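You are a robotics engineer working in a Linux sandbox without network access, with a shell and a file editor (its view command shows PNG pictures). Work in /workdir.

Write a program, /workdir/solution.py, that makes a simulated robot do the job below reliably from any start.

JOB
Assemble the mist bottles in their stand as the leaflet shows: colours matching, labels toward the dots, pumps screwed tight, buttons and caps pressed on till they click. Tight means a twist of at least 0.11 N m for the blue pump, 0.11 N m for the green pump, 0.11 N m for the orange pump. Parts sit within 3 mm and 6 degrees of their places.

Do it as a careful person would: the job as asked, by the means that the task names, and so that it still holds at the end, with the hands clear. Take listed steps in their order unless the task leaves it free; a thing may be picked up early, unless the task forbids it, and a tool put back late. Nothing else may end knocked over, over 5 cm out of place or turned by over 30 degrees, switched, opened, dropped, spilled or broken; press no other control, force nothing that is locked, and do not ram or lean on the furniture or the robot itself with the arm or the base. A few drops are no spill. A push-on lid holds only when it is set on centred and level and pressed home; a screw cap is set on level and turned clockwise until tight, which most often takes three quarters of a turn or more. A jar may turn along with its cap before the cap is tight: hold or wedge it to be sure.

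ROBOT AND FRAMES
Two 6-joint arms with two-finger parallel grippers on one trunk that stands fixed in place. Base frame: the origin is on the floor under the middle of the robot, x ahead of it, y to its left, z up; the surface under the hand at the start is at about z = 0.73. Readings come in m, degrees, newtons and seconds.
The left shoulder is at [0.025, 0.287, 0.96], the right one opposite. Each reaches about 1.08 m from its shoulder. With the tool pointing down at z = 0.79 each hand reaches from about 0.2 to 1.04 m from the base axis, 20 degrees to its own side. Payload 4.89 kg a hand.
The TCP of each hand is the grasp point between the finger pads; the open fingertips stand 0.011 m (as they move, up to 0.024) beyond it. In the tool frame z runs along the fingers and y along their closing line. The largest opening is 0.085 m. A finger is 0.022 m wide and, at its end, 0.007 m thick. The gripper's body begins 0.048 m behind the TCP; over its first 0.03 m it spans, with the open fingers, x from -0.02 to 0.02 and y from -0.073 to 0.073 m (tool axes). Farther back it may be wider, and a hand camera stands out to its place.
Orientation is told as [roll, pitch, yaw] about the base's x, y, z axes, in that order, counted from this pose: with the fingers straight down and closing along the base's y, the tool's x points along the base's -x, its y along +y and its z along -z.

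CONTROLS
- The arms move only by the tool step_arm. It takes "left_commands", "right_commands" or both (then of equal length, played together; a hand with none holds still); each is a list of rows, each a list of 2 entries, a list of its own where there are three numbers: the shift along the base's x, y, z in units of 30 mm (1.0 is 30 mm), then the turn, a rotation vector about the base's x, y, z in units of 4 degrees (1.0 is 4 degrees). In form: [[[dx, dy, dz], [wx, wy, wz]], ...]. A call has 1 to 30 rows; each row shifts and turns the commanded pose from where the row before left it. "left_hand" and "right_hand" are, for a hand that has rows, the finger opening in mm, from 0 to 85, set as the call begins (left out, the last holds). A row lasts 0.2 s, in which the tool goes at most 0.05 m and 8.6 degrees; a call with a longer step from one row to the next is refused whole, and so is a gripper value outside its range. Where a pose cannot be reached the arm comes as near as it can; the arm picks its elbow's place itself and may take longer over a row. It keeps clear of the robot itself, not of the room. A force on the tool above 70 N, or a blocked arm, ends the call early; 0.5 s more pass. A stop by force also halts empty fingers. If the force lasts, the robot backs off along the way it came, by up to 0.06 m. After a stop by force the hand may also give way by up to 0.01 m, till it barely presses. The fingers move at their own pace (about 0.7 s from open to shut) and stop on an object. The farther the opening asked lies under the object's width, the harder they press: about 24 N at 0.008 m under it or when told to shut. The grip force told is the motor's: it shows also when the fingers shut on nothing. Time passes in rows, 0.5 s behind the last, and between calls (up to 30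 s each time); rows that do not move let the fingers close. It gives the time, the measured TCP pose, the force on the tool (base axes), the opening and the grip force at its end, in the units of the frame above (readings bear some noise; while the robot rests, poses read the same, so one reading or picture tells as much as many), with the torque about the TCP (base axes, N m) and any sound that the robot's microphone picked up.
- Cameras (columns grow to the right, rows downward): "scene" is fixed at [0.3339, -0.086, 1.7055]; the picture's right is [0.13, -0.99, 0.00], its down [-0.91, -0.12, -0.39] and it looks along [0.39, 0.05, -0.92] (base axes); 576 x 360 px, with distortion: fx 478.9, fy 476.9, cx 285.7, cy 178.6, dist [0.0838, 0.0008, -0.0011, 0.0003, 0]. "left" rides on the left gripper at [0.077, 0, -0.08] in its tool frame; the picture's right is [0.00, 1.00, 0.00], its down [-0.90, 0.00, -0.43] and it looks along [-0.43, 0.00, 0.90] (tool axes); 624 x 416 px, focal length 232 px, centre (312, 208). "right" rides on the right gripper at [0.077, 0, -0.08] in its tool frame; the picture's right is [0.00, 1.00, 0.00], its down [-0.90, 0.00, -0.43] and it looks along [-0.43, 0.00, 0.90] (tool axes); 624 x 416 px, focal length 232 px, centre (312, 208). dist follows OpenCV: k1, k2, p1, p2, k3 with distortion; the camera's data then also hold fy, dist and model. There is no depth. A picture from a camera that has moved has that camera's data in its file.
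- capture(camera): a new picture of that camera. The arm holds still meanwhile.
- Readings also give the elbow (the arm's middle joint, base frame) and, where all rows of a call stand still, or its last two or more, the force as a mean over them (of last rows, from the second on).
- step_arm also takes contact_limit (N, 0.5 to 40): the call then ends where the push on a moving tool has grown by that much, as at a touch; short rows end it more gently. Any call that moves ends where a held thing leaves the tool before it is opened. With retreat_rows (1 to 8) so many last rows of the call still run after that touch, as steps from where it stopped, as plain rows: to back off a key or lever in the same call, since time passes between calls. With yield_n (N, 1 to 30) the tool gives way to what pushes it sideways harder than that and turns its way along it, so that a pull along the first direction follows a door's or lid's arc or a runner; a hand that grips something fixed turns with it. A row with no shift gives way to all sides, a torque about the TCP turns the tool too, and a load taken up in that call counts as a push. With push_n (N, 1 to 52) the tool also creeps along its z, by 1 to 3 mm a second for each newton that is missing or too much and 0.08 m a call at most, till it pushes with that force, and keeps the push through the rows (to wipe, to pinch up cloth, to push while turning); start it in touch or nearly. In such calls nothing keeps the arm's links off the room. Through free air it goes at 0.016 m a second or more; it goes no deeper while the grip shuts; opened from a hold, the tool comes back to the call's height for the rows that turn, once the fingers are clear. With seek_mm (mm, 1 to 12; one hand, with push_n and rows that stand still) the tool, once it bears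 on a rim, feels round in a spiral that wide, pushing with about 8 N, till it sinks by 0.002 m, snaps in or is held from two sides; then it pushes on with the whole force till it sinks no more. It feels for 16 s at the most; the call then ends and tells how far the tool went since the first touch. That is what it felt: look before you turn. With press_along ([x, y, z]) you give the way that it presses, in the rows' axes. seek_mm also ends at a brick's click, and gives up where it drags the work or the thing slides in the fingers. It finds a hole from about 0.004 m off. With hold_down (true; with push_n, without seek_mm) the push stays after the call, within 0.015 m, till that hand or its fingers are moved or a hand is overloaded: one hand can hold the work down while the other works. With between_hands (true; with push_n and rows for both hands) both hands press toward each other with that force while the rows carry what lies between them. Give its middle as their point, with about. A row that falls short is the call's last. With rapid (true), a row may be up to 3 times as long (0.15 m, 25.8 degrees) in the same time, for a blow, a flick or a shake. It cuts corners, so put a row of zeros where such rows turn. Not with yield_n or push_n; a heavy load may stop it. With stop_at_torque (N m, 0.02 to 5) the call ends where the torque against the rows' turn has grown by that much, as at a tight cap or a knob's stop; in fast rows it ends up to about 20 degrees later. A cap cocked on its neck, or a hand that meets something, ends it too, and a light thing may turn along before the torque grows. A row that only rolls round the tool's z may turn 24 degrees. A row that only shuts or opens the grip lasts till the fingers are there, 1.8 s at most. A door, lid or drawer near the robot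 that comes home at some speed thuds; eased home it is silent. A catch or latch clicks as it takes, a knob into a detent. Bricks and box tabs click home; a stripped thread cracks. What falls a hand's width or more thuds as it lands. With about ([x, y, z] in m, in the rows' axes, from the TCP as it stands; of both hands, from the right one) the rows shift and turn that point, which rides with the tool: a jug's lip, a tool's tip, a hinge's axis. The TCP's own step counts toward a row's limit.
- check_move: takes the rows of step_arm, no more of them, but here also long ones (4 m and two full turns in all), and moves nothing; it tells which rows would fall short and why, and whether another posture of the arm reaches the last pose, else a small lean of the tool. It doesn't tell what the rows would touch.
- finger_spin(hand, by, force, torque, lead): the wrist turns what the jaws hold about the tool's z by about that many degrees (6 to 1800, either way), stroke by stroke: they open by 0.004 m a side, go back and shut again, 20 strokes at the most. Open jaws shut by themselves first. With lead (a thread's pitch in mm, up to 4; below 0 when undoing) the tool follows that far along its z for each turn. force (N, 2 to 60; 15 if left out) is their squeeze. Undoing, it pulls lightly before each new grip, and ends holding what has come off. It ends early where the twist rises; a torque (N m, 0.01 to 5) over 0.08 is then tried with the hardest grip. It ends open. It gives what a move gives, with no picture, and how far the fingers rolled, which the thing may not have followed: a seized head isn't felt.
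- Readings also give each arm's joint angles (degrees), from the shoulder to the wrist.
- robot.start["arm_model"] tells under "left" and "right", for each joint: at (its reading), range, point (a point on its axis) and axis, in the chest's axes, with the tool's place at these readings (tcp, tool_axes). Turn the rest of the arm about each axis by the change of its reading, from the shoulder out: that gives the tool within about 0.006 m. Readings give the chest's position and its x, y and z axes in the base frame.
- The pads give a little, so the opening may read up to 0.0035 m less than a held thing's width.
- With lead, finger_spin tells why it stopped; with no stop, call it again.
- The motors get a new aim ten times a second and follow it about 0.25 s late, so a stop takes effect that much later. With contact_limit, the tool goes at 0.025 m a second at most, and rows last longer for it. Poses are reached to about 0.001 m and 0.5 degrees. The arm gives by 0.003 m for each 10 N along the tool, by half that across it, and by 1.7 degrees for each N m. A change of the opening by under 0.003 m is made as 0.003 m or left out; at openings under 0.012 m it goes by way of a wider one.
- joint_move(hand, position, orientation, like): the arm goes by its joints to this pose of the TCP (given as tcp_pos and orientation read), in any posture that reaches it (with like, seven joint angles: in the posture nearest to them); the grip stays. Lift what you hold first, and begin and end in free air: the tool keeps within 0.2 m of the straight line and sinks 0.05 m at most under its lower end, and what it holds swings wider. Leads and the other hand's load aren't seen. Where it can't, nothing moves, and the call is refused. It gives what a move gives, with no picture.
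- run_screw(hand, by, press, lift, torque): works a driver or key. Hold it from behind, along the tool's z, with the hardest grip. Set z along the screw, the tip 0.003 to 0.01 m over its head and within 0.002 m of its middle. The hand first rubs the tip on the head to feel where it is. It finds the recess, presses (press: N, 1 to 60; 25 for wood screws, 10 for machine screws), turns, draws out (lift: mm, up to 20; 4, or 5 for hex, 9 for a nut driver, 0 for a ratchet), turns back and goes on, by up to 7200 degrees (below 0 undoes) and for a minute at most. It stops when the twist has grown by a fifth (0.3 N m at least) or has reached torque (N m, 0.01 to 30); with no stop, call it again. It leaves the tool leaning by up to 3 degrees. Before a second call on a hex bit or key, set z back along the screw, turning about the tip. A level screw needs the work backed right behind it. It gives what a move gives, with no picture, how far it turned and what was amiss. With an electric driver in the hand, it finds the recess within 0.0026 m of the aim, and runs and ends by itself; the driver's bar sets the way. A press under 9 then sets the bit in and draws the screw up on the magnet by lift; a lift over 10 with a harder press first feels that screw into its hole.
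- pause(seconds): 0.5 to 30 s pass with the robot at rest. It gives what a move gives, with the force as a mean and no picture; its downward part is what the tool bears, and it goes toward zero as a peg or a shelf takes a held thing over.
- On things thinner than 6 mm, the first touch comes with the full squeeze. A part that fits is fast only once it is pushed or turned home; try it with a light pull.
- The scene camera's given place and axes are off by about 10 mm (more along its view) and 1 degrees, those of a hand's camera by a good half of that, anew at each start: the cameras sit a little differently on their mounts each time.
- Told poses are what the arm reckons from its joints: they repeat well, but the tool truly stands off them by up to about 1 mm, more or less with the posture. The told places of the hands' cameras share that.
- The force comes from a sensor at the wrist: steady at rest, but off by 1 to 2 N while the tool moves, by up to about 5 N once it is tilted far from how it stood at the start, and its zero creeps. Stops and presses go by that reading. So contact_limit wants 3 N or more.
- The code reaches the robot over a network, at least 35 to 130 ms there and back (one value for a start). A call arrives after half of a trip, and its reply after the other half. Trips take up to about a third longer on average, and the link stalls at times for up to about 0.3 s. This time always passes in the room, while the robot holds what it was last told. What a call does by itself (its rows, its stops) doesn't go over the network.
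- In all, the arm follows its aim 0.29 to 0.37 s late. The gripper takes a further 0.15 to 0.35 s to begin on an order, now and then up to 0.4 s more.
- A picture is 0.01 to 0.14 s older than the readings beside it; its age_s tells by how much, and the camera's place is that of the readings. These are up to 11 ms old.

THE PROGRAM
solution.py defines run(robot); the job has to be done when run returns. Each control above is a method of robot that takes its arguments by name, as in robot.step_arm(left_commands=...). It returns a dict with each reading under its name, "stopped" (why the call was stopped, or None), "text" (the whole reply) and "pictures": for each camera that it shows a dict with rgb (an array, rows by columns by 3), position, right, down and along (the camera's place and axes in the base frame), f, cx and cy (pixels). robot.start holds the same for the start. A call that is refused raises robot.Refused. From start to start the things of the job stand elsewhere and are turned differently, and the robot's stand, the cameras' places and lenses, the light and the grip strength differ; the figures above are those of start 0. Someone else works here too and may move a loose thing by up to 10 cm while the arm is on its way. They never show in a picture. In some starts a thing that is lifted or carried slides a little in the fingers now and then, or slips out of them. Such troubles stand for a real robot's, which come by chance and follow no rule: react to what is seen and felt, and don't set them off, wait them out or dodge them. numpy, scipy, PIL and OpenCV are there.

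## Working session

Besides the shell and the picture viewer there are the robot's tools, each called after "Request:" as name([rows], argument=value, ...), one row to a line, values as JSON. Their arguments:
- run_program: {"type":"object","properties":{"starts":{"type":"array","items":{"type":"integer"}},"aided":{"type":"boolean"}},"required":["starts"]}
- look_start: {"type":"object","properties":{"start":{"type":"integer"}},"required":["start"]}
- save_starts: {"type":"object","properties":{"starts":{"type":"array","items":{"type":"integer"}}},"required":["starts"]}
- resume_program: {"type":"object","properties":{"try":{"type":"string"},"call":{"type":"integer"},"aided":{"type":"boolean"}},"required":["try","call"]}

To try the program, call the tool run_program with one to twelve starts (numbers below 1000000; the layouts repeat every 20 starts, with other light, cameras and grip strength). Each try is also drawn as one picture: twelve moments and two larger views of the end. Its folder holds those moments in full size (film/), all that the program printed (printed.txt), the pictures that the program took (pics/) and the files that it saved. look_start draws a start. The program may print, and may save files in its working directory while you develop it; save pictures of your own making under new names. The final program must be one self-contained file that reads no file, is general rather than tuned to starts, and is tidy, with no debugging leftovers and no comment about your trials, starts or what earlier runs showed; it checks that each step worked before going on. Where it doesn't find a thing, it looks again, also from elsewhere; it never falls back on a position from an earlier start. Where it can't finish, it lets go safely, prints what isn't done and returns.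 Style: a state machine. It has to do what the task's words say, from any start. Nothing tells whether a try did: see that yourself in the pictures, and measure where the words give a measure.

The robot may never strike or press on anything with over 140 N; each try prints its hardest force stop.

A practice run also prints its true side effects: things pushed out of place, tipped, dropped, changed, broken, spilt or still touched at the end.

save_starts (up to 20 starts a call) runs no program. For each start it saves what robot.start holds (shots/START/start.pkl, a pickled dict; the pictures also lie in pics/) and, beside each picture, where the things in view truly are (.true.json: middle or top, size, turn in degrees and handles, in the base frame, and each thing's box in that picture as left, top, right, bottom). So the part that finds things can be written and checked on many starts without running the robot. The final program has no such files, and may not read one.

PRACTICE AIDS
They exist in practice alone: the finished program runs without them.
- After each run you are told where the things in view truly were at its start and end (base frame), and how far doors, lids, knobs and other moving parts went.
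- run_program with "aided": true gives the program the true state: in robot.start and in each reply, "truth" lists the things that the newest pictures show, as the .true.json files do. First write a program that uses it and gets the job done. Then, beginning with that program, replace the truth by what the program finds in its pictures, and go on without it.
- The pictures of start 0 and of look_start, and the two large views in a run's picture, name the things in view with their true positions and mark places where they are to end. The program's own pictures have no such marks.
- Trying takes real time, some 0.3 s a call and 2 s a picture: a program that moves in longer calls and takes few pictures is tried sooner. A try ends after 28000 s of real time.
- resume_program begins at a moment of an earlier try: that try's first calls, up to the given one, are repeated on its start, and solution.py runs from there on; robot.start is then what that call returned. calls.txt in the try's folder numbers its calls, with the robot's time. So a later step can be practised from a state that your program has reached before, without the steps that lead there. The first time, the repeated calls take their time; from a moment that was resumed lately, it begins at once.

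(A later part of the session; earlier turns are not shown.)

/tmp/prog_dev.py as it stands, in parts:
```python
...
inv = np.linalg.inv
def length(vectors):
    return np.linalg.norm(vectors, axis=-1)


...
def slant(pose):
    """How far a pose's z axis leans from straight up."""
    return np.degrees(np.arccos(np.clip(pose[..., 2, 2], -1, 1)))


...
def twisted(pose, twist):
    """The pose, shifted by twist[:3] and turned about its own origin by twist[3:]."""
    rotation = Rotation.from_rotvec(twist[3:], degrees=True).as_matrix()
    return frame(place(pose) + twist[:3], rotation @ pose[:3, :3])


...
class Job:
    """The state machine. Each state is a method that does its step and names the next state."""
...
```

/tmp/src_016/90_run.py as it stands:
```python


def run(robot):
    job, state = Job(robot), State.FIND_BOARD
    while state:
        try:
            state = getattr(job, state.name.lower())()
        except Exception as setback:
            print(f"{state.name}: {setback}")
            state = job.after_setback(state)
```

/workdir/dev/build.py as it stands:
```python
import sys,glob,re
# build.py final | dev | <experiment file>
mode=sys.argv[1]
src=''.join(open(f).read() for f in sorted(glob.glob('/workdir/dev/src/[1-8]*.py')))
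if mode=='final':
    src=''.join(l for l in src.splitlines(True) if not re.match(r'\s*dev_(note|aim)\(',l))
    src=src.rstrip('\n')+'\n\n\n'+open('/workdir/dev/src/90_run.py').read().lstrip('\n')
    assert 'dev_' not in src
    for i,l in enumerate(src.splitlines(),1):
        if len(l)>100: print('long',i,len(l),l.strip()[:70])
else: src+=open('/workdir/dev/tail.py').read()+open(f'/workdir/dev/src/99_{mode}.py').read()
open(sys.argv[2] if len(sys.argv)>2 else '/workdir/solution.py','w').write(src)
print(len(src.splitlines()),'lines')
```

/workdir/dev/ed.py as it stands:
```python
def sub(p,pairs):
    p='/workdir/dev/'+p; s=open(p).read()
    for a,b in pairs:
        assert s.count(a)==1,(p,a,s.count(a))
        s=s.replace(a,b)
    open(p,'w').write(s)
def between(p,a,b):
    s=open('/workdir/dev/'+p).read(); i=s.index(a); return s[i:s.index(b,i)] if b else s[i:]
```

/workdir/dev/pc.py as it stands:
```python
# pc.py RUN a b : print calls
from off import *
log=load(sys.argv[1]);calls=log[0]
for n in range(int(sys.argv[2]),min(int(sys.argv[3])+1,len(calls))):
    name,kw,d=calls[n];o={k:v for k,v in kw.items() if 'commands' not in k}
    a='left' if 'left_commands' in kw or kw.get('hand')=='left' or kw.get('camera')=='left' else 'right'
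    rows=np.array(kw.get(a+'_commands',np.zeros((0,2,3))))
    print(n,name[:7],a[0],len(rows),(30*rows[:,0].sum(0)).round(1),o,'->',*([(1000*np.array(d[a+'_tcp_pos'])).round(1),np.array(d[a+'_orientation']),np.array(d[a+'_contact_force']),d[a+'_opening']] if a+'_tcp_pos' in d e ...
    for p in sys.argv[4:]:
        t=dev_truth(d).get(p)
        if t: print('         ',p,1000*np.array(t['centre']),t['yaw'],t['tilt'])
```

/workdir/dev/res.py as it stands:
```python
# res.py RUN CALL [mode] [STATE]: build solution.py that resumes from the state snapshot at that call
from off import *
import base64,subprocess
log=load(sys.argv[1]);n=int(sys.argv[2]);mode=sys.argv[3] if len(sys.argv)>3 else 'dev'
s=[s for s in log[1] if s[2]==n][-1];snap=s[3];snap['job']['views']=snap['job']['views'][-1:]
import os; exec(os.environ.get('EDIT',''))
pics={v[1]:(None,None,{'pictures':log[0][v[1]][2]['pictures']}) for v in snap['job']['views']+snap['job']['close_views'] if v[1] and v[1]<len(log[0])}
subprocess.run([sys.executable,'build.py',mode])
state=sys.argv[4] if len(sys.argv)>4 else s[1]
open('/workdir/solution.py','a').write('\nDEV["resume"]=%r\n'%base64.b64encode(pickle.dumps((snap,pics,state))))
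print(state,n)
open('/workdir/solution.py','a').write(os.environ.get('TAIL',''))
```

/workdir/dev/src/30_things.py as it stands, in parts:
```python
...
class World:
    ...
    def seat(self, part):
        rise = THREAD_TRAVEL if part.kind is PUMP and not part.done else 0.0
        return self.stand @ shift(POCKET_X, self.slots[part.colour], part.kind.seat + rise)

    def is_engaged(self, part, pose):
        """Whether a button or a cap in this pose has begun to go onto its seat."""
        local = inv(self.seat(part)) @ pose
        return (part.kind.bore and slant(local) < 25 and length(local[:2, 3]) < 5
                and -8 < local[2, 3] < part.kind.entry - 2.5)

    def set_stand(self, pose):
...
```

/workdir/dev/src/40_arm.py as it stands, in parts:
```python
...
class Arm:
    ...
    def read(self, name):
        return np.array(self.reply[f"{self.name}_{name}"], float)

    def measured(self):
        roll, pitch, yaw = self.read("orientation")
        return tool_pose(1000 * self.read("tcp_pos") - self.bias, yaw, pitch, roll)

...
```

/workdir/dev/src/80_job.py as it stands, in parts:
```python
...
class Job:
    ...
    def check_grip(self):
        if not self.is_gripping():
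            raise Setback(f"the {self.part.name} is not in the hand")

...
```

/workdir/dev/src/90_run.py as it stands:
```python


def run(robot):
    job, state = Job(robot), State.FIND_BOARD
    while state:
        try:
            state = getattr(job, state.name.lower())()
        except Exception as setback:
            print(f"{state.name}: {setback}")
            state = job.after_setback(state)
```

```bash
cd /workdir/dev; cat ../runs/025_start57/notes.txt | cut -c1-160; TAIL='
_fl = Job.follow_load
def follow_load(self, view):
    plan = self.plan_made; _fl(self, view); self.plan_made = plan
Job.follow_load = follow_load
' python res.py 024_start57 397 dev
```

```text
[0] t=0 real=886 cpu=1 FIT orange cap right
    [2] load 0.23 0.5 -4.52
    [2] slid -4.52
    [2] stand [-0.12 -0.38  0.08] 0.83
    [4] load 0.47 0.47 -0.22
[4] t=984 real=894 cpu=2 SET_DOWN orange cap right
    [5] load 0.49 0.49 -0.21
    [7] load 0.37 0.37 -0.12
    [10] set down 7.34
[12] t=995 real=904 cpu=3 LOOK orange cap right
    [14] look [ 534.82 -279.58  755.97] 0.0 0.83 1.0
[14] t=997 real=907 cpu=4 LOOK orange cap right
    [16] look [ 534.26 -279.5   756.53] 0.0 0.87 2.0
[16] t=1002 real=912 cpu=6 PLAN orange cap right
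[16] t=1002 real=914 cpu=7 PICK orange cap right
    [18] before [0.2 0.1 0. ] 0.0 0.62
[23] t=1017 real=922 cpu=7 FIT orange cap right
    [25] load 0.53 0.53 0.93
    [25] stand [0.02 0.05 0.11] 0.83
    [26] TRUE aim error [-1.  0.] z err -0.46 tilt 1 yaw -23.0 -90.0 stand err [-1.69  0.34  0.46]
    [28] lowered 2.84 [ 0.6 -0.1  2.2] False
    [29] call step_arm snap None
[32] t=1033 real=938 cpu=8 CHOOSE orange cap right
[32] t=1033 real=938 cpu=8 INSPECT orange cap right
    [34] stand [ 0.37  0.47 -0.22] 0.77
    [34] inspect blue cap [ 1.13 -0.31 -0.47] 0.74
    [34] inspect green cap [0.44 0.18 0.24] 0.73
    [34] inspect orange cap [0.9 0.1 0. ] 0.7
[34] t=1036 real=940 cpu=8 CHOOSE orange cap right
[34] t=1036 real=940 cpu=8 FINISH orange cap right
2181 lines
FIT 397
```

Request:
resume_program(try="024_start57", call=397, aided=true)

```text
start 57: the program ran to its end; ended at 1001 s after 12 calls; force stops 0; side effects: none; picture: runs/026_start57/film.png
truly, at the start (base frame, m): blue mist bottle middle [0.709, 0.273, 0.795], turned 67.0 degrees; green mist bottle middle [0.681, 0.179, 0.795], turned 147.0 degrees; orange mist bottle middle [0.456, 0.234, 0.795], turned -35.0 degrees; blue pump middle [0.7, -0.28, 0.807], turned -90.0 degrees; blue spray button middle [0.518, -0.245, 0.749], turned 91.0 degrees; blue dust cap middle [0.461, 0.144, 0.753], turned 137.0 degrees; green pump middle [0.7, -0.17, 0.807], turned -90.0 degrees; green spray button middle [0.52, -0.339, 0.737], turned 33.0 degrees; green dust cap middle [0.5, -0.17, 0.753], turned 157.0 degrees; orange pump middle [0.7, -0.225, 0.807], turned -90.0 degrees; orange spray button middle [0.764, -0.229, 0.749], turned -72.0 degrees; orange dust cap middle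 [0.472, -0.29, 0.753], turned 140.0 degrees; bottle stand middle [0.569, 0.0, 0.76], turned -90.0 degrees; mist bottle board middle [0.615, 0.0, 0.78], turned -90.0 degrees
truly, at the end (base frame, m): blue mist bottle middle [0.576, 0.062, 0.803], turned -91.0 degrees; green mist bottle middle [0.575, 0.0, 0.803], turned -89.0 degrees; orange mist bottle middle [0.575, -0.062, 0.803], turned -91.0 degrees; blue pump middle [0.576, 0.062, 0.82], turned -82.0 degrees; blue dust cap middle [0.576, 0.062, 0.875], turned -179.0 degrees; green pump middle [0.575, 0.0, 0.82], turned -113.0 degrees; green dust cap middle [0.575, 0.0, 0.875], turned 172.0 degrees; orange pump middle [0.575, -0.062, 0.82], turned -129.0 degrees; orange dust cap middle [0.575, -0.062, 0.875], turned -23.0 degrees
All three bottles are assembled.
t=1001 real=20 cpu=1 calls=12
```

```bash
cd /workdir/dev; cat ../runs/026_start57/notes.txt | cut -c1-160
```

```text
[0] t=0 real=0 cpu=1 FIT orange cap right
    [2] load 0.53 0.53 0.33
    [2] stand [-0.11 -0.34  0.11] 0.83
    [3] TRUE aim error [1. 0.] z err -0.38 tilt 0 yaw -23.0 -90.0 stand err [-1.7   0.34  0.38]
    [5] lowered 3.1 [1.2 0.2 2.1] False
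    [6] call step_arm snap None
[9] t=995 real=16 cpu=1 CHOOSE orange cap right
[9] t=995 real=16 cpu=1 INSPECT orange cap right
    [11] stand [ 0.56  0.5  -0.13] 0.77
    [11] inspect blue cap [ 1.15 -0.25 -0.52] 0.73
    [11] inspect green cap [ 1.22  0.11 -0.03] 0.75
    [11] inspect orange cap [ 0.96  0.05 -0.12] 0.7
[11] t=998 real=19 cpu=1 CHOOSE orange cap right
[11] t=998 real=19 cpu=1 FINISH orange cap right
```

```bash
cd /workdir/dev; cat > /tmp/tailB.py <<'E'

_fl = Job.follow_load
def follow_load(self, view):
    plan = self.plan_made; _fl(self, view); self.plan_made = plan
Job.follow_load = follow_load
_ds0 = dev_start
def dev_start(robot):
    job, state = _ds0(robot)
    for arm in job.arms: arm.aim = arm.measured()
    return job, state
E
TAIL="$(cat /tmp/tailB.py)
_ptc = Arm.push_till_click
Arm.push_till_click = lambda arm: None if arm.load else _ptc(arm)
" python res.py 024_start57 397 dev
```

```text
2181 lines
FIT 397
```

Request:
resume_program(try="024_start57", call=402, aided=true)

```text
start 57: the program ran to its end; ended at 1025 s after 21 calls; force stops 0; side effects: none; picture: runs/027_start57/film.png
truly, at the start (base frame, m): blue mist bottle middle [0.709, 0.273, 0.795], turned 67.0 degrees; green mist bottle middle [0.681, 0.179, 0.795], turned 147.0 degrees; orange mist bottle middle [0.456, 0.234, 0.795], turned -35.0 degrees; blue pump middle [0.7, -0.28, 0.807], turned -90.0 degrees; blue spray button middle [0.518, -0.245, 0.749], turned 91.0 degrees; blue dust cap middle [0.461, 0.144, 0.753], turned 137.0 degrees; green pump middle [0.7, -0.17, 0.807], turned -90.0 degrees; green spray button middle [0.52, -0.339, 0.737], turned 33.0 degrees; green dust cap middle [0.5, -0.17, 0.753], turned 157.0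 degrees; orange pump middle [0.7, -0.225, 0.807], turned -90.0 degrees; orange spray button middle [0.764, -0.229, 0.749], turned -72.0 degrees; orange dust cap middle [0.472, -0.29, 0.753], turned 140.0 degrees; bottle stand middle [0.569, 0.0, 0.76], turned -90.0 degrees; mist bottle board middle [0.615, 0.0, 0.78], turned -90.0 degrees
truly, at the end (base frame, m): blue mist bottle middle [0.576, 0.062, 0.803], turned -91.0 degrees; green mist bottle middle [0.575, 0.0, 0.803], turned -89.0 degrees; orange mist bottle middle [0.576, -0.062, 0.803], turned -90.0 degrees; blue pump middle [0.576, 0.062, 0.82], turned -82.0 degrees; blue dust cap middle [0.576, 0.062, 0.875], turned -179.0 degrees; green pump middle [0.575, 0.0, 0.82], turned -113.0 degrees; green dust cap middle [0.575, 0.0, 0.875], turned 172.0 degrees; orange pump middle [0.576, -0.062, 0.82], turned -129.0 degrees; orange dust cap middle [0.576, -0.062, 0.875], turned -23.0 degrees
[5] FIT: the orange cap does not go on
All three bottles are assembled.
t=1025 real=44 cpu=5 calls=21
```

```bash
cd /workdir/dev; cat ../runs/027_start57/notes.txt | cut -c1-160; TAIL="$(cat /tmp/tailB.py)" python res.py 024_start57 397 dev
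```

```text
[0] t=0 real=8 cpu=0 FIT orange cap right
    [2] load 0.55 0.55 0.91
    [2] stand [ 0.04 -0.47  0.1 ] 0.83
    [3] TRUE aim error [0. 0.] z err -0.37 tilt 0 yaw -23.0 -90.0 stand err [-1.55  0.2   0.37]
    [5] lowered 3.01 [0.8 0.6 2.4] False
    [5] SETBACK the orange cap does not go on
[5] t=994 real=17 cpu=1 RECOVER orange cap right
[8] t=997 real=20 cpu=1 LOOK orange cap right
    [10] look [573.89 -60.69 876.6 ] 0.52 0.77 1.0
[10] t=1000 real=23 cpu=2 LOOK orange cap right
    [12] look [574.47 -60.84 876.19] 0.57 0.8 2.0
[12] t=1004 real=28 cpu=4 PLAN orange cap right
[12] t=1004 real=28 cpu=4 PRESS orange cap right
    [15] pressing 2.68 False
    [16] call step_arm snap None
[18] t=1018 real=39 cpu=4 CHOOSE orange cap right
[18] t=1018 real=39 cpu=4 INSPECT orange cap right
    [20] stand [ 0.21  0.7  -0.15] 0.78
    [20] inspect blue cap [ 1.26 -0.22 -0.62] 0.76
    [20] inspect green cap [1.03 0.08 0.03] 0.76
    [20] inspect orange cap [ 1.02  0.23 -0.04] 0.7
[20] t=1022 real=42 cpu=5 CHOOSE orange cap right
[20] t=1022 real=42 cpu=5 FINISH orange cap right
2181 lines
FIT 397
```

Request:
resume_program(try="024_start57", call=402, aided=true)

```text
start 57: the program ran to its end; ended at 1006 s after 12 calls; force stops 0; side effects: none; picture: runs/028_start57/film.png
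truly, at the start (base frame, m): blue mist bottle middle [0.709, 0.273, 0.795], turned 67.0 degrees; green mist bottle middle [0.681, 0.179, 0.795], turned 147.0 degrees; orange mist bottle middle [0.456, 0.234, 0.795], turned -35.0 degrees; blue pump middle [0.7, -0.28, 0.807], turned -90.0 degrees; blue spray button middle [0.518, -0.245, 0.749], turned 91.0 degrees; blue dust cap middle [0.461, 0.144, 0.753], turned 137.0 degrees; green pump middle [0.7, -0.17, 0.807], turned -90.0 degrees; green spray button middle [0.52, -0.339, 0.737], turned 33.0 degrees; green dust cap middle [0.5, -0.17, 0.753], turned 157.0 degrees; orange pump middle [0.7, -0.225, 0.807], turned -90.0 degrees; orange spray button middle [0.764, -0.229, 0.749], turned -72.0 degrees; orange dust cap middle [0.472, -0.29, 0.753], turned 140.0 degrees; bottle stand middle [0.569, 0.0, 0.76], turned -90.0 degrees; mist bottle board middle [0.615, 0.0, 0.78], turned -90.0 degrees
truly, at the end (base frame, m): blue mist bottle middle [0.576, 0.062, 0.803], turned -91.0 degrees; green mist bottle middle [0.575, 0.0, 0.803], turned -89.0 degrees; orange mist bottle middle [0.575, -0.062, 0.803], turned -90.0 degrees; blue pump middle [0.576, 0.062, 0.82], turned -82.0 degrees; blue dust cap middle [0.576, 0.062, 0.875], turned -179.0 degrees; green pump middle [0.575, 0.0, 0.82], turned -113.0 degrees; green dust cap middle [0.575, 0.0, 0.875], turned 172.0 degrees; orange pump middle [0.575, -0.062, 0.82], turned -129.0 degrees; orange dust cap middle [0.575, -0.062, 0.875], turned -23.0 degrees
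All three bottles are assembled.
t=1006 real=20 cpu=1 calls=12
```

```bash
cd /workdir/dev; cat ../runs/028_start57/notes.txt | cut -c1-160
```

```text
[0] t=0 real=1 cpu=1 FIT orange cap right
    [2] load 0.57 0.57 0.92
    [2] stand [ 0.01 -0.4   0.13] 0.84
    [3] TRUE aim error [0. 0.] z err -0.4 tilt 0 yaw -23.0 -90.0 stand err [-1.57  0.27  0.4 ]
    [5] lowered 3.0 [0.8 0.5 2. ] False
    [6] call step_arm snap None
[9] t=999 real=14 cpu=1 CHOOSE orange cap right
[9] t=999 real=14 cpu=1 INSPECT orange cap right
    [11] stand [ 0.24  0.63 -0.23] 0.77
    [11] inspect blue cap [ 1.19 -0.35 -0.6 ] 0.74
    [11] inspect green cap [0.8  0.12 0.16] 0.68
    [11] inspect orange cap [0.45 0.27 0.09] 0.66
[11] t=1002 real=17 cpu=1 CHOOSE orange cap right
[11] t=1002 real=17 cpu=1 FINISH orange cap right
```

```bash
cd /workdir/dev; cat > /tmp/tailC.py <<'E'

_fl = Job.follow_load
ONCE = [1]
def follow_load(self, view):
    if ONCE: return self.check_grip()
    _fl(self, view)
Job.follow_load = follow_load
_lg = Job.let_go
def let_go(self, pose):
    ONCE.clear(); _lg(self, pose)
Job.let_go = let_go
_ds0 = dev_start
def dev_start(robot):
    job, state = _ds0(robot)
    for arm in job.arms: arm.aim = arm.measured()
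    job.arm.hold = twisted(job.arm.hold, np.array([OFF, 0, 0, 0, TILT, 0.]))
    return job, state
E
TAIL="$(cat /tmp/tailC.py)
TILT, OFF = 12, 0
" python res.py 024_start57 397 dev
```

```text
2181 lines
FIT 397
```

Request:
resume_program(try="024_start57", call=402, aided=true)

```text
start 57: the program ran to its end; ended at 1015 s after 15 calls; force stops 0; side effects: none; picture: runs/029_start57/film.png
truly, at the start (base frame, m): blue mist bottle middle [0.709, 0.273, 0.795], turned 67.0 degrees; green mist bottle middle [0.681, 0.179, 0.795], turned 147.0 degrees; orange mist bottle middle [0.456, 0.234, 0.795], turned -35.0 degrees; blue pump middle [0.7, -0.28, 0.807], turned -90.0 degrees; blue spray button middle [0.518, -0.245, 0.749], turned 91.0 degrees; blue dust cap middle [0.461, 0.144, 0.753], turned 137.0 degrees; green pump middle [0.7, -0.17, 0.807], turned -90.0 degrees; green spray button middle [0.52, -0.339, 0.737], turned 33.0 degrees; green dust cap middle [0.5, -0.17, 0.753], turned 157.0 degrees; orange pump middle [0.7, -0.225, 0.807], turned -90.0 degrees; orange spray button middle [0.764, -0.229, 0.749], turned -72.0 degrees; orange dust cap middle [0.472, -0.29, 0.753], turned 140.0 degrees; bottle stand middle [0.569, 0.0, 0.76], turned -90.0 degrees; mist bottle board middle [0.615, 0.0, 0.78], turned -90.0 degrees
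truly, at the end (base frame, m): blue mist bottle middle [0.576, 0.062, 0.803], turned -91.0 degrees; green mist bottle middle [0.576, 0.0, 0.803], turned -89.0 degrees; orange mist bottle middle [0.576, -0.061, 0.803], turned -90.0 degrees; blue pump middle [0.576, 0.062, 0.82], turned -82.0 degrees; blue dust cap middle [0.576, 0.062, 0.875], turned -179.0 degrees; green pump middle [0.576, 0.0, 0.82], turned -113.0 degrees; green dust cap middle [0.576, 0.0, 0.875], turned 172.0 degrees; orange pump middle [0.576, -0.061, 0.82], turned -128.0 degrees; orange dust cap middle [0.576, -0.061, 0.875], turned -30.0 degrees
All three bottles are assembled.
t=1015 real=32 cpu=1 calls=15
```

```bash
cd /workdir/dev; cat ../runs/029_start57/notes.txt | cut -c1-160; TAIL="$(cat /tmp/tailC.py)
TILT, OFF = -20, 0
" python res.py 024_start57 397 dev
```

```text
[0] t=0 real=1 cpu=0 FIT orange cap right
    [2] stand [-0.   -0.36  0.07] 0.82
    [3] TRUE aim error [0. 0.] z err -0.34 tilt 12 yaw -24.0 -90.0 stand err [-1.59  0.32  0.34]
    [5] lowered 10.72 [0.2 0.2 2. ] False
    [6] call step_arm None stopped in row 5 (right hand): it sank and bears again, or is held from two sides; the commanded pose is now the measured one
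    [6] sought stopped in row 5 (right hand): it sank and bears again, or is held from two sides; the commanded pose is now the measured one
    [7] lowered 3.42 [ 0.6 -0.2  1.6] False
    [9] call step_arm snap None
[12] t=1009 real=28 cpu=1 CHOOSE orange cap right
[12] t=1009 real=28 cpu=1 INSPECT orange cap right
    [14] stand [ 0.27  0.8  -0.02] 0.77
    [14] inspect blue cap [ 1.07 -0.29 -0.29] 0.75
    [14] inspect green cap [0.82 0.09 0.22] 0.72
    [14] inspect orange cap [0.91 0.25 0.07] 0.7
[14] t=1012 real=30 cpu=1 CHOOSE orange cap right
[14] t=1012 real=30 cpu=1 FINISH orange cap right
2181 lines
FIT 397
```

Request:
resume_program(try="024_start57", call=402, aided=true)

```text
start 57: the program ran to its end; ended at 1211 s after 167 calls; force stops 4, the hardest at 79 N; side effects: none; picture: runs/030_start57/film.png
truly, at the start (base frame, m): blue mist bottle middle [0.709, 0.273, 0.795], turned 67.0 degrees; green mist bottle middle [0.681, 0.179, 0.795], turned 147.0 degrees; orange mist bottle middle [0.456, 0.234, 0.795], turned -35.0 degrees; blue pump middle [0.7, -0.28, 0.807], turned -90.0 degrees; blue spray button middle [0.518, -0.245, 0.749], turned 91.0 degrees; blue dust cap middle [0.461, 0.144, 0.753], turned 137.0 degrees; green pump middle [0.7, -0.17, 0.807], turned -90.0 degrees; green spray button middle [0.52, -0.339, 0.737], turned 33.0 degrees; green dust cap middle [0.5, -0.17, 0.753], turned 157.0 degrees; orange pump middle [0.7, -0.225, 0.807], turned -90.0 degrees; orange spray button middle [0.764, -0.229, 0.749], turned -72.0 degrees; orange dust cap middle [0.472, -0.29, 0.753], turned 140.0 degrees; bottle stand middle [0.569, 0.0, 0.76], turned -90.0 degrees; mist bottle board middle [0.615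, 0.0, 0.78], turned -90.0 degrees
truly, at the end (base frame, m): blue mist bottle middle [0.575, 0.061, 0.803], turned -91.0 degrees; green mist bottle middle [0.574, 0.0, 0.803], turned -90.0 degrees; orange mist bottle middle [0.482, -0.219, 0.759], turned -180.0 degrees; blue pump middle [0.575, 0.061, 0.82], turned -83.0 degrees; blue dust cap middle [0.575, 0.061, 0.875], turned -180.0 degrees; green pump middle [0.574, 0.0, 0.82], turned -114.0 degrees; green dust cap middle [0.574, 0.0, 0.875], turned 171.0 degrees; orange pump middle [0.499, -0.219, 0.759], turned -89.0 degrees; orange spray button middle [0.557, -0.217, 0.759], turned 91.0 degrees; orange dust cap middle [0.528, -0.261, 0.756], turned -22.0 degrees
[8] FIT: the orange cap does not go on
[36] FIT: the orange cap does not go on
[64] FIT: the orange cap does not go on
[92] FIT: the orange cap does not go on
[108] SET_DOWN: the orange cap does not come to rest over its place
[111] SET_DOWN: the right arm was stopped: stopped in row 3 (right hand): the force on the tool passed its limit at 71 N (the readings are from after the stop); the commanded pose is now the measured one
[125] SET_DOWN: the orange cap does not come to rest over its place
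[128] SET_DOWN: the right arm was stopped: stopped in row 3 (right hand): the force on the tool passed its limit at 70 N (the readings are from after the stop); the commanded pose is now the measured one
[142] SET_DOWN: the orange cap does not come to rest over its place
[145] SET_DOWN: the right arm was stopped: stopped in row 3 (right hand): the force on the tool passed its limit at 70 N (the readings are from after the stop); the commanded pose is now the measured one
The orange cap has slid in the fingers.
[156] SET_DOWN: the right arm was stopped: stopped in row 2 (right hand): the force on the tool passed its limit at 79 N (the readings are from after the stop); the commanded pose is now the measured one
Not done: orange cap
t=1211 real=233 cpu=22 calls=167
```

```bash
cd /workdir/dev; cat ../runs/030_start57/notes.txt | cut -c1-160
```

```text
[0] t=0 real=0 cpu=1 FIT orange cap right
    [2] stand [-0.14 -0.35  0.01] 0.83
    [3] TRUE aim error [1. 0.] z err -0.28 tilt 20 yaw -29.0 -90.0 stand err [-1.73  0.33  0.28]
    [4] lowered 27.97 [-0.1 -0.3  4.1] False
    [5] call step_arm None stopped in row 5 (right hand): it sank and bears again, or is held from two sides; the commanded pose is now the measured one
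    [5] sought stopped in row 5 (right hand): it sank and bears again, or is held from two sides; the commanded pose is now the measured one
    [6] lowered 13.47 [ 0.4 -0.2  2.1] False
    [8] SETBACK the orange cap does not go on
[8] t=1006 real=25 cpu=1 RECOVER orange cap right
[11] t=1008 real=28 cpu=1 SET_DOWN orange cap right
    [13] call step_arm thud None
    [17] set down 2.27
[19] t=1020 real=40 cpu=1 LOOK orange cap right
    [21] look [ 552.9  -279.36  755.97] 0.0 0.87 1.0
[21] t=1022 real=43 cpu=2 LOOK orange cap right
    [23] look [ 552.7  -279.08  756.44] 0.0 0.91 2.0
[23] t=1027 real=46 cpu=3 PLAN orange cap right
[23] t=1027 real=48 cpu=4 PICK orange cap right
    [25] before [-0.52 -0.39  0.  ] 0.0 0.69
[30] t=1038 real=55 cpu=4 FIT orange cap right
    [32] load 0.55 0.55 0.75
    [32] stand [-0.85 -0.15  0.11] 0.84
    [33] TRUE aim error [-66. 107.] z err -0.39 tilt 1 yaw -32.0 -91.0 stand err [-1.57  0.18  0.39]
    [34] lowered 0.0 [0.6 0.4 1.4] False
    [36] SETBACK the orange cap does not go on
[36] t=1051 real=66 cpu=5 RECOVER orange cap right
[39] t=1054 real=69 cpu=5 SET_DOWN orange cap right
    [40] load 0.55 0.55 0.74
    [42] load 0.44 0.44 0.62
    [45] set down 3.36
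[47] t=1066 real=79 cpu=5 LOOK orange cap right
    [49] look [ 555.85 -199.03  755.95] 0.0 0.79 1.0
[49] t=1068 real=81 cpu=6 LOOK orange cap right
    [51] look [ 555.19 -198.81  756.61] 0.0 0.86 2.0
[51] t=1074 real=86 cpu=7 PLAN orange cap right
[51] t=1074 real=87 cpu=8 PICK orange cap right
    [53] before [-0.89 -0.35  0.  ] 0.0 0.69
[58] t=1086 real=95 cpu=8 FIT orange cap right
    [60] load 0.55 0.55 -0.44
    [60] stand [0.06 0.16 0.13] 0.82
    [61] TRUE aim error [-54. 106.] z err -0.52 tilt 1 yaw -32.0 -91.0 stand err [-1.51  0.34  0.52]
    [62] lowered 0.0 [0.9 0.6 1.2] False
    [64] SETBACK the orange cap does not go on
[64] t=1098 real=107 cpu=9 RECOVER orange cap right
[67] t=1102 real=109 cpu=9 SET_DOWN orange cap right
    [68] load 0.54 0.54 0.14
    [70] load 0.71 0.71 0.13
    [73] set down 3.28
[75] t=1113 real=120 cpu=9 LOOK orange cap right
    [77] look [694.03 -58.11 755.94] 0.0 0.74 1.0
[77] t=1115 real=122 cpu=10 LOOK orange cap right
    [79] look [693.7  -58.58 756.29] 0.0 0.81 2.0
[79] t=1120 real=126 cpu=11 PLAN orange cap right
[79] t=1120 real=128 cpu=13 PICK orange cap right
    [81] before [ 0.5  -0.17  0.  ] 0.0 0.81
[86] t=1133 real=135 cpu=13 FIT orange cap right
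    [88] load 0.59 0.59 0.52
    [88] stand [ 0.04 -0.04  0.07] 0.83
    [89] TRUE aim error [-55. 106.] z err 0.41 tilt 0 yaw -3.0 -91.0 stand err [-1.47  0.3   0.59]
    [90] lowered 0.0 [ 0.7 -0.1  1. ] False
    [92] SETBACK the orange cap does not go on
[92] t=1145 real=144 cpu=13 RECOVER orange cap right
[95] t=1148 real=147 cpu=13 SET_DOWN orange cap right
    [96] load 0.63 0.63 0.93
    [98] load 0.36 0.36 -1.86
    [100] load 0.28 0.28 1.76
    [102] load 0.29 0.29 1.01
    [104] load 0.29 0.29 0.99
    [106] load 0.25 0.25 1.73
    [108] load 0.24 0.24 1.0
    [108] SETBACK the orange cap does not come to rest over its place
[108] t=1160 real=164 cpu=15 RECOVER orange cap right
[109] t=1161 real=165 cpu=15 SET_DOWN orange cap right
    [110] load 0.28 0.28 0.97
    [111] call step_arm None stopped in row 3 (right hand): the force on the tool passed its limit at 71 N (the readings are from after the stop); the commanded
    [111] SETBACK the right arm was stopped: stopped in row 3 (right hand): the force on the tool passed its limit at 71 N (the readings are from after the stop
[111] t=1163 real=168 cpu=15 RECOVER orange cap right
[112] t=1164 real=168 cpu=15 SET_DOWN orange cap right
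    [113] load 0.28 0.28 1.78
    [115] load 0.27 0.27 0.99
    [117] load 0.25 0.25 1.01
    [119] load 0.21 0.22 -4.0
    [121] load 0.25 0.25 0.95
    [123] load 0.22 0.23 -5.55
    [125] load 0.24 0.25 -5.46
    [125] SETBACK the orange cap does not come to rest over its place
[125] t=1174 real=184 cpu=17 RECOVER orange cap right
[126] t=1175 real=185 cpu=17 SET_DOWN orange cap right
    [127] load 0.24 0.24 -5.44
    [128] call step_arm None stopped in row 3 (right hand): the force on the tool passed its limit at 70 N (the readings are from after the stop); the commanded
    [128] SETBACK the right arm was stopped: stopped in row 3 (right hand): the force on the tool passed its limit at 70 N (the readings are from after the stop
[128] t=1176 real=188 cpu=18 RECOVER orange cap right
[129] t=1177 real=189 cpu=18 SET_DOWN orange cap right
    [130] load 0.28 0.28 -5.43
    [132] load 0.21 0.23 -5.53
    [134] load 0.2 0.22 -5.51
    [136] load 0.2 0.21 -3.62
    [138] load 0.18 0.22 -5.48
    [140] load 0.21 0.23 -5.49
    [142] load 0.23 0.24 -5.53
    [142] SETBACK the orange cap does not come to rest over its place
[142] t=1187 real=205 cpu=19 RECOVER orange cap right
[143] t=1188 real=206 cpu=19 SET_DOWN orange cap right
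    [144] load 0.23 0.26 -5.52
    [145] call step_arm None stopped in row 3 (right hand): the force on the tool passed its limit at 70 N (the readings are from after the stop); the commanded
    [145] SETBACK the right arm was stopped: stopped in row 3 (right hand): the force on the tool passed its limit at 70 N (the readings are from after the stop
[145] t=1190 real=208 cpu=20 RECOVER orange cap right
[146] t=1191 real=209 cpu=20 SET_DOWN orange cap right
    [147] load 0.27 0.31 -3.54
    [149] load 0.38 0.53 -3.67
    [149] slid -3.67
    [151] load 0.51 0.51 -0.64
    [153] load 0.55 0.55 -0.35
    [155] load 0.51 0.51 -0.62
    [156] call step_arm None stopped in row 2 (right hand): the force on the tool passed its limit at 79 N (the readings are from after the stop); the commanded
    [156] SETBACK the right arm was stopped: stopped in row 2 (right hand): the force on the tool passed its limit at 79 N (the readings are from after the stop
[156] t=1198 real=221 cpu=21 RECOVER orange cap right
[157] t=1199 real=222 cpu=21 SET_DOWN orange cap right
    [158] load 0.53 0.53 -0.23
    [160] load 0.31 0.31 -2.06
    [164] set down 8.78
[166] t=1209 real=232 cpu=22 CHOOSE orange cap right
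[166] t=1209 real=232 cpu=22 FINISH orange cap right
```

```bash
cd /workdir/dev; python pc.py 030_start57 3 13 "orange cap" "orange bottle" | cut -c1-230
```

```text
3 step_ar r 2 [ 0.5 -0.7 -0.5] {} -> [580.  -60.8 926.5] [ 0.  19.9 14.8] [-0.4  0.   1.4] 0.0215  
          orange cap [576. -62. 911.] -29.0 20
          orange bottle [575. -62. 803.] -91.0 0
4 step_ar r 19 [  0.   0. -38.] {'contact_limit': 5.0} -> [579.7 -60.9 917. ] [ 0.  19.9 14.8] [-0.1 -0.3  4.1] 0.0215 stopped in row 8 (right hand): the force on the tool changed by as muc 
          orange cap [576. -62. 902.] -29.0 20
          orange bottle [575. -62. 803.] -91.0 0
5 step_ar r 5 [0. 0. 0.] {'push_n': 8.0, 'press_along': [0, 0, -1], 'seek_mm': 4} -> [580.8 -57.2 903.2] [-0.5 19.9 14.8] [0.4 0.2 2.6] 0.0215 stopped in row 5 (right hand): it sank and bears again, or is held fro 
          orange cap [577. -58. 888.] -29.0 20
          orange bottle [574. -61. 803.] -91.0 1
6 step_ar r 8 [  0.    0.  -14.2] {'contact_limit': 5.0} -> [581.2 -57.  902.5] [-0.4 19.9 14.8] [ 0.4 -0.2  2.1] 0.0215 stopped in row 3 (right hand): the force on the tool changed by as muc 
          orange cap [578. -58. 887.] -29.0 20
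          orange bottle [574. -61. 803.] -91.0 1
7 step_ar r 5 [0. 0. 0.] {'push_n': 20.0, 'press_along': [0, 0, -1]} -> [582.1 -57.5 901.3] [-0.6 19.7 14.8] [ 0.  -1.8 20. ] 0.0215  
          orange cap [578. -59. 886.] -29.0 20
          orange bottle [575. -61. 803.] -91.0 1
8 step_ar r 5 [0. 0. 0.] {'push_n': 34.0, 'press_along': [0, 0, -1]} -> [582.6 -56.9 889.2] [-0.6 19.5 14.7] [ 0.4 -2.1 18.1] 0.0215  
          orange cap [579. -58. 876.] -30.0 9
          orange bottle [576. -60. 803.] -90.0 2
9 step_ar r 1 [0. 0. 0.] {} -> [582.6 -56.9 889. ] [-0.6 19.5 14.7] [ 0.3 -1.8 18.1] 0.0215  
          orange cap [579. -58. 876.] -30.0 9
          orange bottle [576. -60. 803.] -90.0 2
10 step_ar r 2 [ 0.  0. 22.] {} -> [580.7 -57.7 903.8] [-0.5 19.8 14.8] [1.5 0.1 0.2] 0.0215  
          orange cap [577. -59. 891.] -30.0 9
          orange bottle [575. -61. 817.] -90.0 2
11 step_ar r 1 [-1.4 -3.1 23.2] {} -> [578.6 -60.4 926.9] [ 0.  20.2 14.9] [-0.1  0.1  1.4] 0.0215  
          orange cap [575. -61. 914.] -30.0 9
          orange bottle [566. -62. 830.] -87.0 7
12 capture r 0 [0. 0. 0.] {'camera': 'right'} ->  
          orange cap [575. -61. 914.] -30.0 9
          orange bottle [566. -62. 830.] -87.0 7
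13 step_ar r 14 [ -18.1 -219.5 -131.1] {} -> [ 561.1 -279.8  795.8] [-0.2 19.9  0. ] [-0.4 -0.6  2. ] 0.0215  thud
          orange cap [ 557. -280.  783.] -45.0 9
          orange bottle [ 568. -151.  759.] 174.0 90
```

```bash
cd /workdir/dev; python - <<'E'
from ed import *
sub('src/30_things.py',[('''    def is_engaged(self, part, pose):
        """Whether a button or a cap in this pose has begun to go onto its seat."""
        local = inv(self.seat(part)) @ pose
        return (part.kind.bore and slant(local) < 25 and length(local[:2, 3]) < 5
                and -8 < local[2, 3] < part.kind.entry - 2.5)
''','''    def is_perched(self, part, pose):
        """Whether a button or a cap in this pose bears on what it is to go on."""
        local = inv(self.seat(part)) @ pose
        return (part.kind.bore and slant(local) < 25 and length(local[:2, 3]) < 10
                and -12 < local[2, 3] < part.kind.entry + 3)
''')])
s=open('src/80_job.py').read().replace('is_engaged','is_perched');open('src/80_job.py','w').write(s)
E
TAIL="$(cat /tmp/tailC.py)
TILT, OFF = -20, 0
" python res.py 024_start57 397 dev
```

```text
2181 lines
FIT 397
```

Request:
resume_program(try="024_start57", call=402, aided=true)

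```text
start 57: the program ran to its end; ended at 1066 s after 41 calls; force stops 0; side effects: none; picture: runs/031_start57/film.png
truly, at the start (base frame, m): blue mist bottle middle [0.709, 0.273, 0.795], turned 67.0 degrees; green mist bottle middle [0.681, 0.179, 0.795], turned 147.0 degrees; orange mist bottle middle [0.456, 0.234, 0.795], turned -35.0 degrees; blue pump middle [0.7, -0.28, 0.807], turned -90.0 degrees; blue spray button middle [0.518, -0.245, 0.749], turned 91.0 degrees; blue dust cap middle [0.461, 0.144, 0.753], turned 137.0 degrees; green pump middle [0.7, -0.17, 0.807], turned -90.0 degrees; green spray button middle [0.52, -0.339, 0.737], turned 33.0 degrees; green dust cap middle [0.5, -0.17, 0.753], turned 157.0 degrees; orange pump middle [0.7, -0.225, 0.807], turned -90.0 degrees; orange spray button middle [0.764, -0.229, 0.749], turned -72.0 degrees; orange dust cap middle [0.472, -0.29, 0.753], turned 140.0 degrees; bottle stand middle [0.569, 0.0, 0.76], turned -90.0 degrees; mist bottle board middle [0.615, 0.0, 0.78], turned -90.0 degrees
truly, at the end (base frame, m): blue mist bottle middle [0.576, 0.062, 0.803], turned -91.0 degrees; green mist bottle middle [0.575, 0.0, 0.803], turned -89.0 degrees; orange mist bottle middle [0.575, -0.062, 0.803], turned -90.0 degrees; blue pump middle [0.576, 0.062, 0.82], turned -82.0 degrees; blue dust cap middle [0.576, 0.062, 0.875], turned -179.0 degrees; green pump middle [0.575, 0.0, 0.82], turned -113.0 degrees; green dust cap middle [0.575, 0.0, 0.875], turned 172.0 degrees; orange pump middle [0.575, -0.062, 0.82], turned -129.0 degrees; orange dust cap middle [0.575, -0.062, 0.875], turned -24.0 degrees
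[7] FIT: the orange cap does not go on
All three bottles are assembled.
t=1066 real=89 cpu=6 calls=41
```

```bash
cd /workdir/dev; cat ../runs/031_start57/notes.txt | cut -c1-160 | head -60
```

```text
[0] t=0 real=1 cpu=1 FIT orange cap right
    [2] stand [-0.13 -0.41 -0.  ] 0.85
    [3] TRUE aim error [1. 0.] z err -0.27 tilt 20 yaw -25.0 -90.0 stand err [-1.72  0.27  0.27]
    [5] lowered 29.08 [-0.2 -0.3  3.6] False
    [6] sought None
    [7] lowered 29.08 [-0.2  0.   3.8] False
    [7] SETBACK the orange cap does not go on
[7] t=1010 real=33 cpu=1 RECOVER orange cap right
[10] t=1014 real=36 cpu=1 SET_DOWN orange cap right
    [16] set down 6.82
[18] t=1024 real=49 cpu=1 LOOK orange cap right
    [20] look [ 545.42 -281.9   755.73] 0.0 0.9 1.0
[20] t=1027 real=52 cpu=2 LOOK orange cap right
    [22] look [ 545.23 -281.36  756.55] 0.0 0.9 2.0
[22] t=1032 real=56 cpu=3 PLAN orange cap right
[22] t=1032 real=58 cpu=5 PICK orange cap right
    [24] before [-0.12 -0.1   0.  ] 0.0 0.65
[29] t=1044 real=66 cpu=5 FIT orange cap right
    [31] load 0.7 0.7 1.66
    [31] stand [0.25 0.11 0.13] 0.82
    [32] TRUE aim error [-1.  0.] z err -0.4 tilt 0 yaw -24.0 -90.0 stand err [-1.46  0.37  0.4 ]
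    [34] lowered 2.99 [0.7 0.2 2.4] False
    [35] call step_arm snap None
[38] t=1060 real=84 cpu=5 CHOOSE orange cap right
[38] t=1060 real=84 cpu=5 INSPECT orange cap right
    [40] stand [ 0.29  0.54 -0.19] 0.77
    [40] inspect blue cap [ 1.12 -0.28 -0.56] 0.76
    [40] inspect green cap [ 1.52  0.05 -0.23] 0.77
    [40] inspect orange cap [ 0.95  0.03 -0.07] 0.71
[40] t=1063 real=87 cpu=6 CHOOSE orange cap right
[40] t=1063 real=87 cpu=6 FINISH orange cap right
```

```bash
cd /workdir/dev; TAIL="$(cat /tmp/tailC.py)
TILT, OFF = -15, 0
_ptc = Arm.push_till_click
Arm.push_till_click = lambda arm: arm.push(12.0) if arm.load and ONCE else _ptc(arm)
" python res.py 024_start57 397 dev
```

```text
2181 lines
FIT 397
```

Request:
resume_program(try="024_start57", call=402, aided=true)

```text
start 57: the program ran to its end; ended at 1035 s after 25 calls; force stops 0; side effects: none; picture: runs/032_start57/film.png
truly, at the start (base frame, m): blue mist bottle middle [0.709, 0.273, 0.795], turned 67.0 degrees; green mist bottle middle [0.681, 0.179, 0.795], turned 147.0 degrees; orange mist bottle middle [0.456, 0.234, 0.795], turned -35.0 degrees; blue pump middle [0.7, -0.28, 0.807], turned -90.0 degrees; blue spray button middle [0.518, -0.245, 0.749], turned 91.0 degrees; blue dust cap middle [0.461, 0.144, 0.753], turned 137.0 degrees; green pump middle [0.7, -0.17, 0.807], turned -90.0 degrees; green spray button middle [0.52, -0.339, 0.737], turned 33.0 degrees; green dust cap middle [0.5, -0.17, 0.753], turned 157.0 degrees; orange pump middle [0.7, -0.225, 0.807], turned -90.0 degrees; orange spray button middle [0.764, -0.229, 0.749], turned -72.0 degrees; orange dust cap middle [0.472, -0.29, 0.753], turned 140.0 degrees; bottle stand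 middle [0.569, 0.0, 0.76], turned -90.0 degrees; mist bottle board middle [0.615, 0.0, 0.78], turned -90.0 degrees
truly, at the end (base frame, m): blue mist bottle middle [0.576, 0.061, 0.803], turned -91.0 degrees; green mist bottle middle [0.575, 0.0, 0.803], turned -89.0 degrees; orange mist bottle middle [0.574, -0.062, 0.803], turned -90.0 degrees; blue pump middle [0.576, 0.061, 0.82], turned -82.0 degrees; blue dust cap middle [0.576, 0.061, 0.875], turned -179.0 degrees; green pump middle [0.575, 0.0, 0.82], turned -113.0 degrees; green dust cap middle [0.575, 0.0, 0.875], turned 172.0 degrees; orange pump middle [0.574, -0.062, 0.82], turned -128.0 degrees; orange dust cap middle [0.574, -0.062, 0.875], turned -32.0 degrees
[8] FIT: the orange cap does not go on
All three bottles are assembled.
t=1035 real=51 cpu=4 calls=25
```

```bash
cd /workdir/dev; cat ../runs/032_start57/notes.txt | cut -c1-160 | head -60; python pc.py 032_start57 6 20 "orange cap" | cut -c1-200
```

```text
[0] t=0 real=1 cpu=0 FIT orange cap right
    [2] stand [-0.16 -0.39  0.05] 0.84
    [3] TRUE aim error [0. 0.] z err -0.32 tilt 15 yaw -24.0 -90.0 stand err [-1.75  0.28  0.32]
    [5] lowered 28.16 [0.  0.  3.2] False
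    [6] call step_arm None stopped in row 5 (right hand): it sank and bears again, or is held from two sides; the commanded pose is now the measured one
    [6] sought stopped in row 5 (right hand): it sank and bears again, or is held from two sides; the commanded pose is now the measured one
    [7] lowered 11.76 [0.2 0.  2.5] False
    [8] SETBACK the orange cap does not go on
[8] t=1000 real=22 cpu=1 RECOVER orange cap right
[12] t=1005 real=26 cpu=1 LOOK orange cap right
    [14] look [573.61 -61.09 875.64] 0.02 0.79 1.0
[14] t=1008 real=30 cpu=2 LOOK orange cap right
    [16] look [573.2  -61.48 876.03] 0.67 0.77 2.0
[16] t=1014 real=36 cpu=4 PLAN orange cap right
[16] t=1014 real=36 cpu=4 PRESS orange cap right
    [19] pressing 2.67 False
    [20] call step_arm snap None
[22] t=1029 real=47 cpu=4 CHOOSE orange cap right
[22] t=1029 real=47 cpu=4 INSPECT orange cap right
    [24] stand [ 0.47  0.53 -0.02] 0.78
    [24] inspect blue cap [ 1.35 -0.27 -0.66] 0.76
    [24] inspect green cap [ 1.34  0.04 -0.14] 0.76
    [24] inspect orange cap [ 0.53 -0.36 -0.2 ] 0.68
[24] t=1031 real=49 cpu=4 CHOOSE orange cap right
[24] t=1031 real=49 cpu=4 FINISH orange cap right
6 step_ar r 5 [0. 0. 0.] {'push_n': 8.0, 'press_along': [0, 0, -1], 'seek_mm': 4} -> [578.  -61.  901.4] [ 0.  14.3 14.8] [0.7 0.  2.4] 0.0215 stopped in row 5 (right hand): it sank and bears again, o
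          orange cap [575. -61. 885.] -24.0 14
7 step_ar r 6 [  0.   0. -12.] {'contact_limit': 5.0} -> [578.8 -60.7 901.2] [ 0.  14.4 14.8] [0.2 0.  2.5] 0.0215 stopped in row 3 (right hand): the force on the tool changed by as muc 
          orange cap [576. -61. 884.] -24.0 14
8 step_ar r 5 [0. 0. 0.] {'push_n': 12.0, 'press_along': [0, 0, -1]} -> [579.  -60.9 900.3] [ 0.1 14.2 14.8] [ 0.9  0.7 10.5] 0.0215  
          orange cap [576. -62. 884.] -24.0 14
9 step_ar r 1 [0. 0. 0.] {} -> [579.  -61.  900.2] [ 0.1 14.2 14.8] [1.  0.4 9.9] 0.0215  
          orange cap [576. -62. 884.] -24.0 14
10 step_ar r 1 [0. 0. 0.] {'right_hand': 32.0} -> [578.9 -61.  900.4] [ 0.1 14.  14.8] [-0.2  0.   1.2] 0.0316  
          orange cap [574. -62. 876.] -32.0 0
11 step_ar r 2 [ 0.   0.  11.6] {} -> [577.8 -60.8 908.5] [ 0.1 14.  14.8] [0.3 0.4 0.9] 0.0316  
          orange cap [574. -62. 876.] -32.0 0
12 step_ar r 1 [12.5  2.9 35.3] {} -> [590.7 -58.  943.3] [-0.1 15.1 14.7] [0.  0.2 1.2] 0.0316  
          orange cap [574. -62. 876.] -32.0 0
13 step_ar r 9 [ 6.4 31.9 -4.1] {} -> [596.7 -26.4 938.9] [ 28.1 -24.7   0.3] [ 1.7  0.1 -0.5] 0.0316  
          orange cap [574. -62. 876.] -32.0 0
14 capture r 0 [0. 0. 0.] {'camera': 'right'} ->  
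          orange cap [574. -62. 876.] -32.0 0
15 step_ar r 19 [ 35.1 -97.  -66. ] {} -> [ 631.8 -122.5  872.2] [-28.3  29.9 -59.9] [-0.7 -0.1  2.4] 0.0316  
          orange cap [574. -62. 876.] -32.0 0
16 capture r 0 [0. 0. 0.] {'camera': 'right'} ->  
          orange cap [574. -62. 876.] -32.0 0
17 step_ar r 12 [-57.3  60.5  84.9] {'right_hand': 0.0} -> [574.  -62.1 958.2] [ 0.2  0.  -0.2] [1.  0.4 0.7] 0.0  
          orange cap [574. -62. 876.] -32.0 0
18 step_ar r 23 [  0.   0. -45.] {'contact_limit': 5.0} -> [574.9 -61.8 914.6] [ 0.2  0.  -0.3] [0.4 0.5 2. ] 0.0 stopped in row 23 (right hand): the force on the tool changed by as mu 
          orange cap [574. -62. 876.] -32.0 0
19 step_ar r 2 [ 0.   0.  -2.7] {'contact_limit': 5.0} -> [574.7 -62.1 914.6] [ 0.2  0.  -0.3] [0.8 0.5 2.1] 0.0 stopped in row 2 (right hand): the force on the tool changed by as muc 
          orange cap [574. -62. 876.] -32.0 0
20 step_ar r 5 [0. 0. 0.] {'push_n': 20.0, 'press_along': [0, 0, -1]} -> [574.8 -61.9 912.6] [ 0.4 -0.3 -0.3] [ 0.   0.1 20.4] 0.0  snap
          orange cap [575. -62. 875.] -32.0 0
```

```bash
cd /workdir/dev; python build.py dev; cat chk.py
```

```text
2181 lines
# chk.py RUNS: last true place of each part against its seat
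from off import *
for run in runs(sys.argv[1:]):
    log=load(run);T={};when={}
    for n,c in enumerate(log[0]):
        for k,t in dev_truth(c[2]).items(): T[k]=t;when[k]=n
    if 'bottle stand' not in T: print(run,'no truth'); continue
    st=T['bottle stand'];S=frame(1000*np.array(st['centre']))@turn(Z,st['yaw']+90.);bad=[]
    for c,y in zip(COLOURS,(62,0,-62)):
        for k,z in (('bottle',803),('pump',820),('button',877),('cap',875)):
            t=T.get(c+' '+k)
            if t is None: bad.append(c+' '+k+' unseen'); continue
            e=1000*np.array(t['centre'])-(*place(S@shift(6,y,0))[:2],z)
            if length(e[:2])>2 or abs(e[2])>1 or t['tilt']>2 or k=='bottle' and abs(t['yaw']-st['yaw'])>4: bad.append('%s %s %s @%d'%(c,k,e.round(0),when[c+' '+k]))
    print(run,len(log[0]),bad or 'ok')
```

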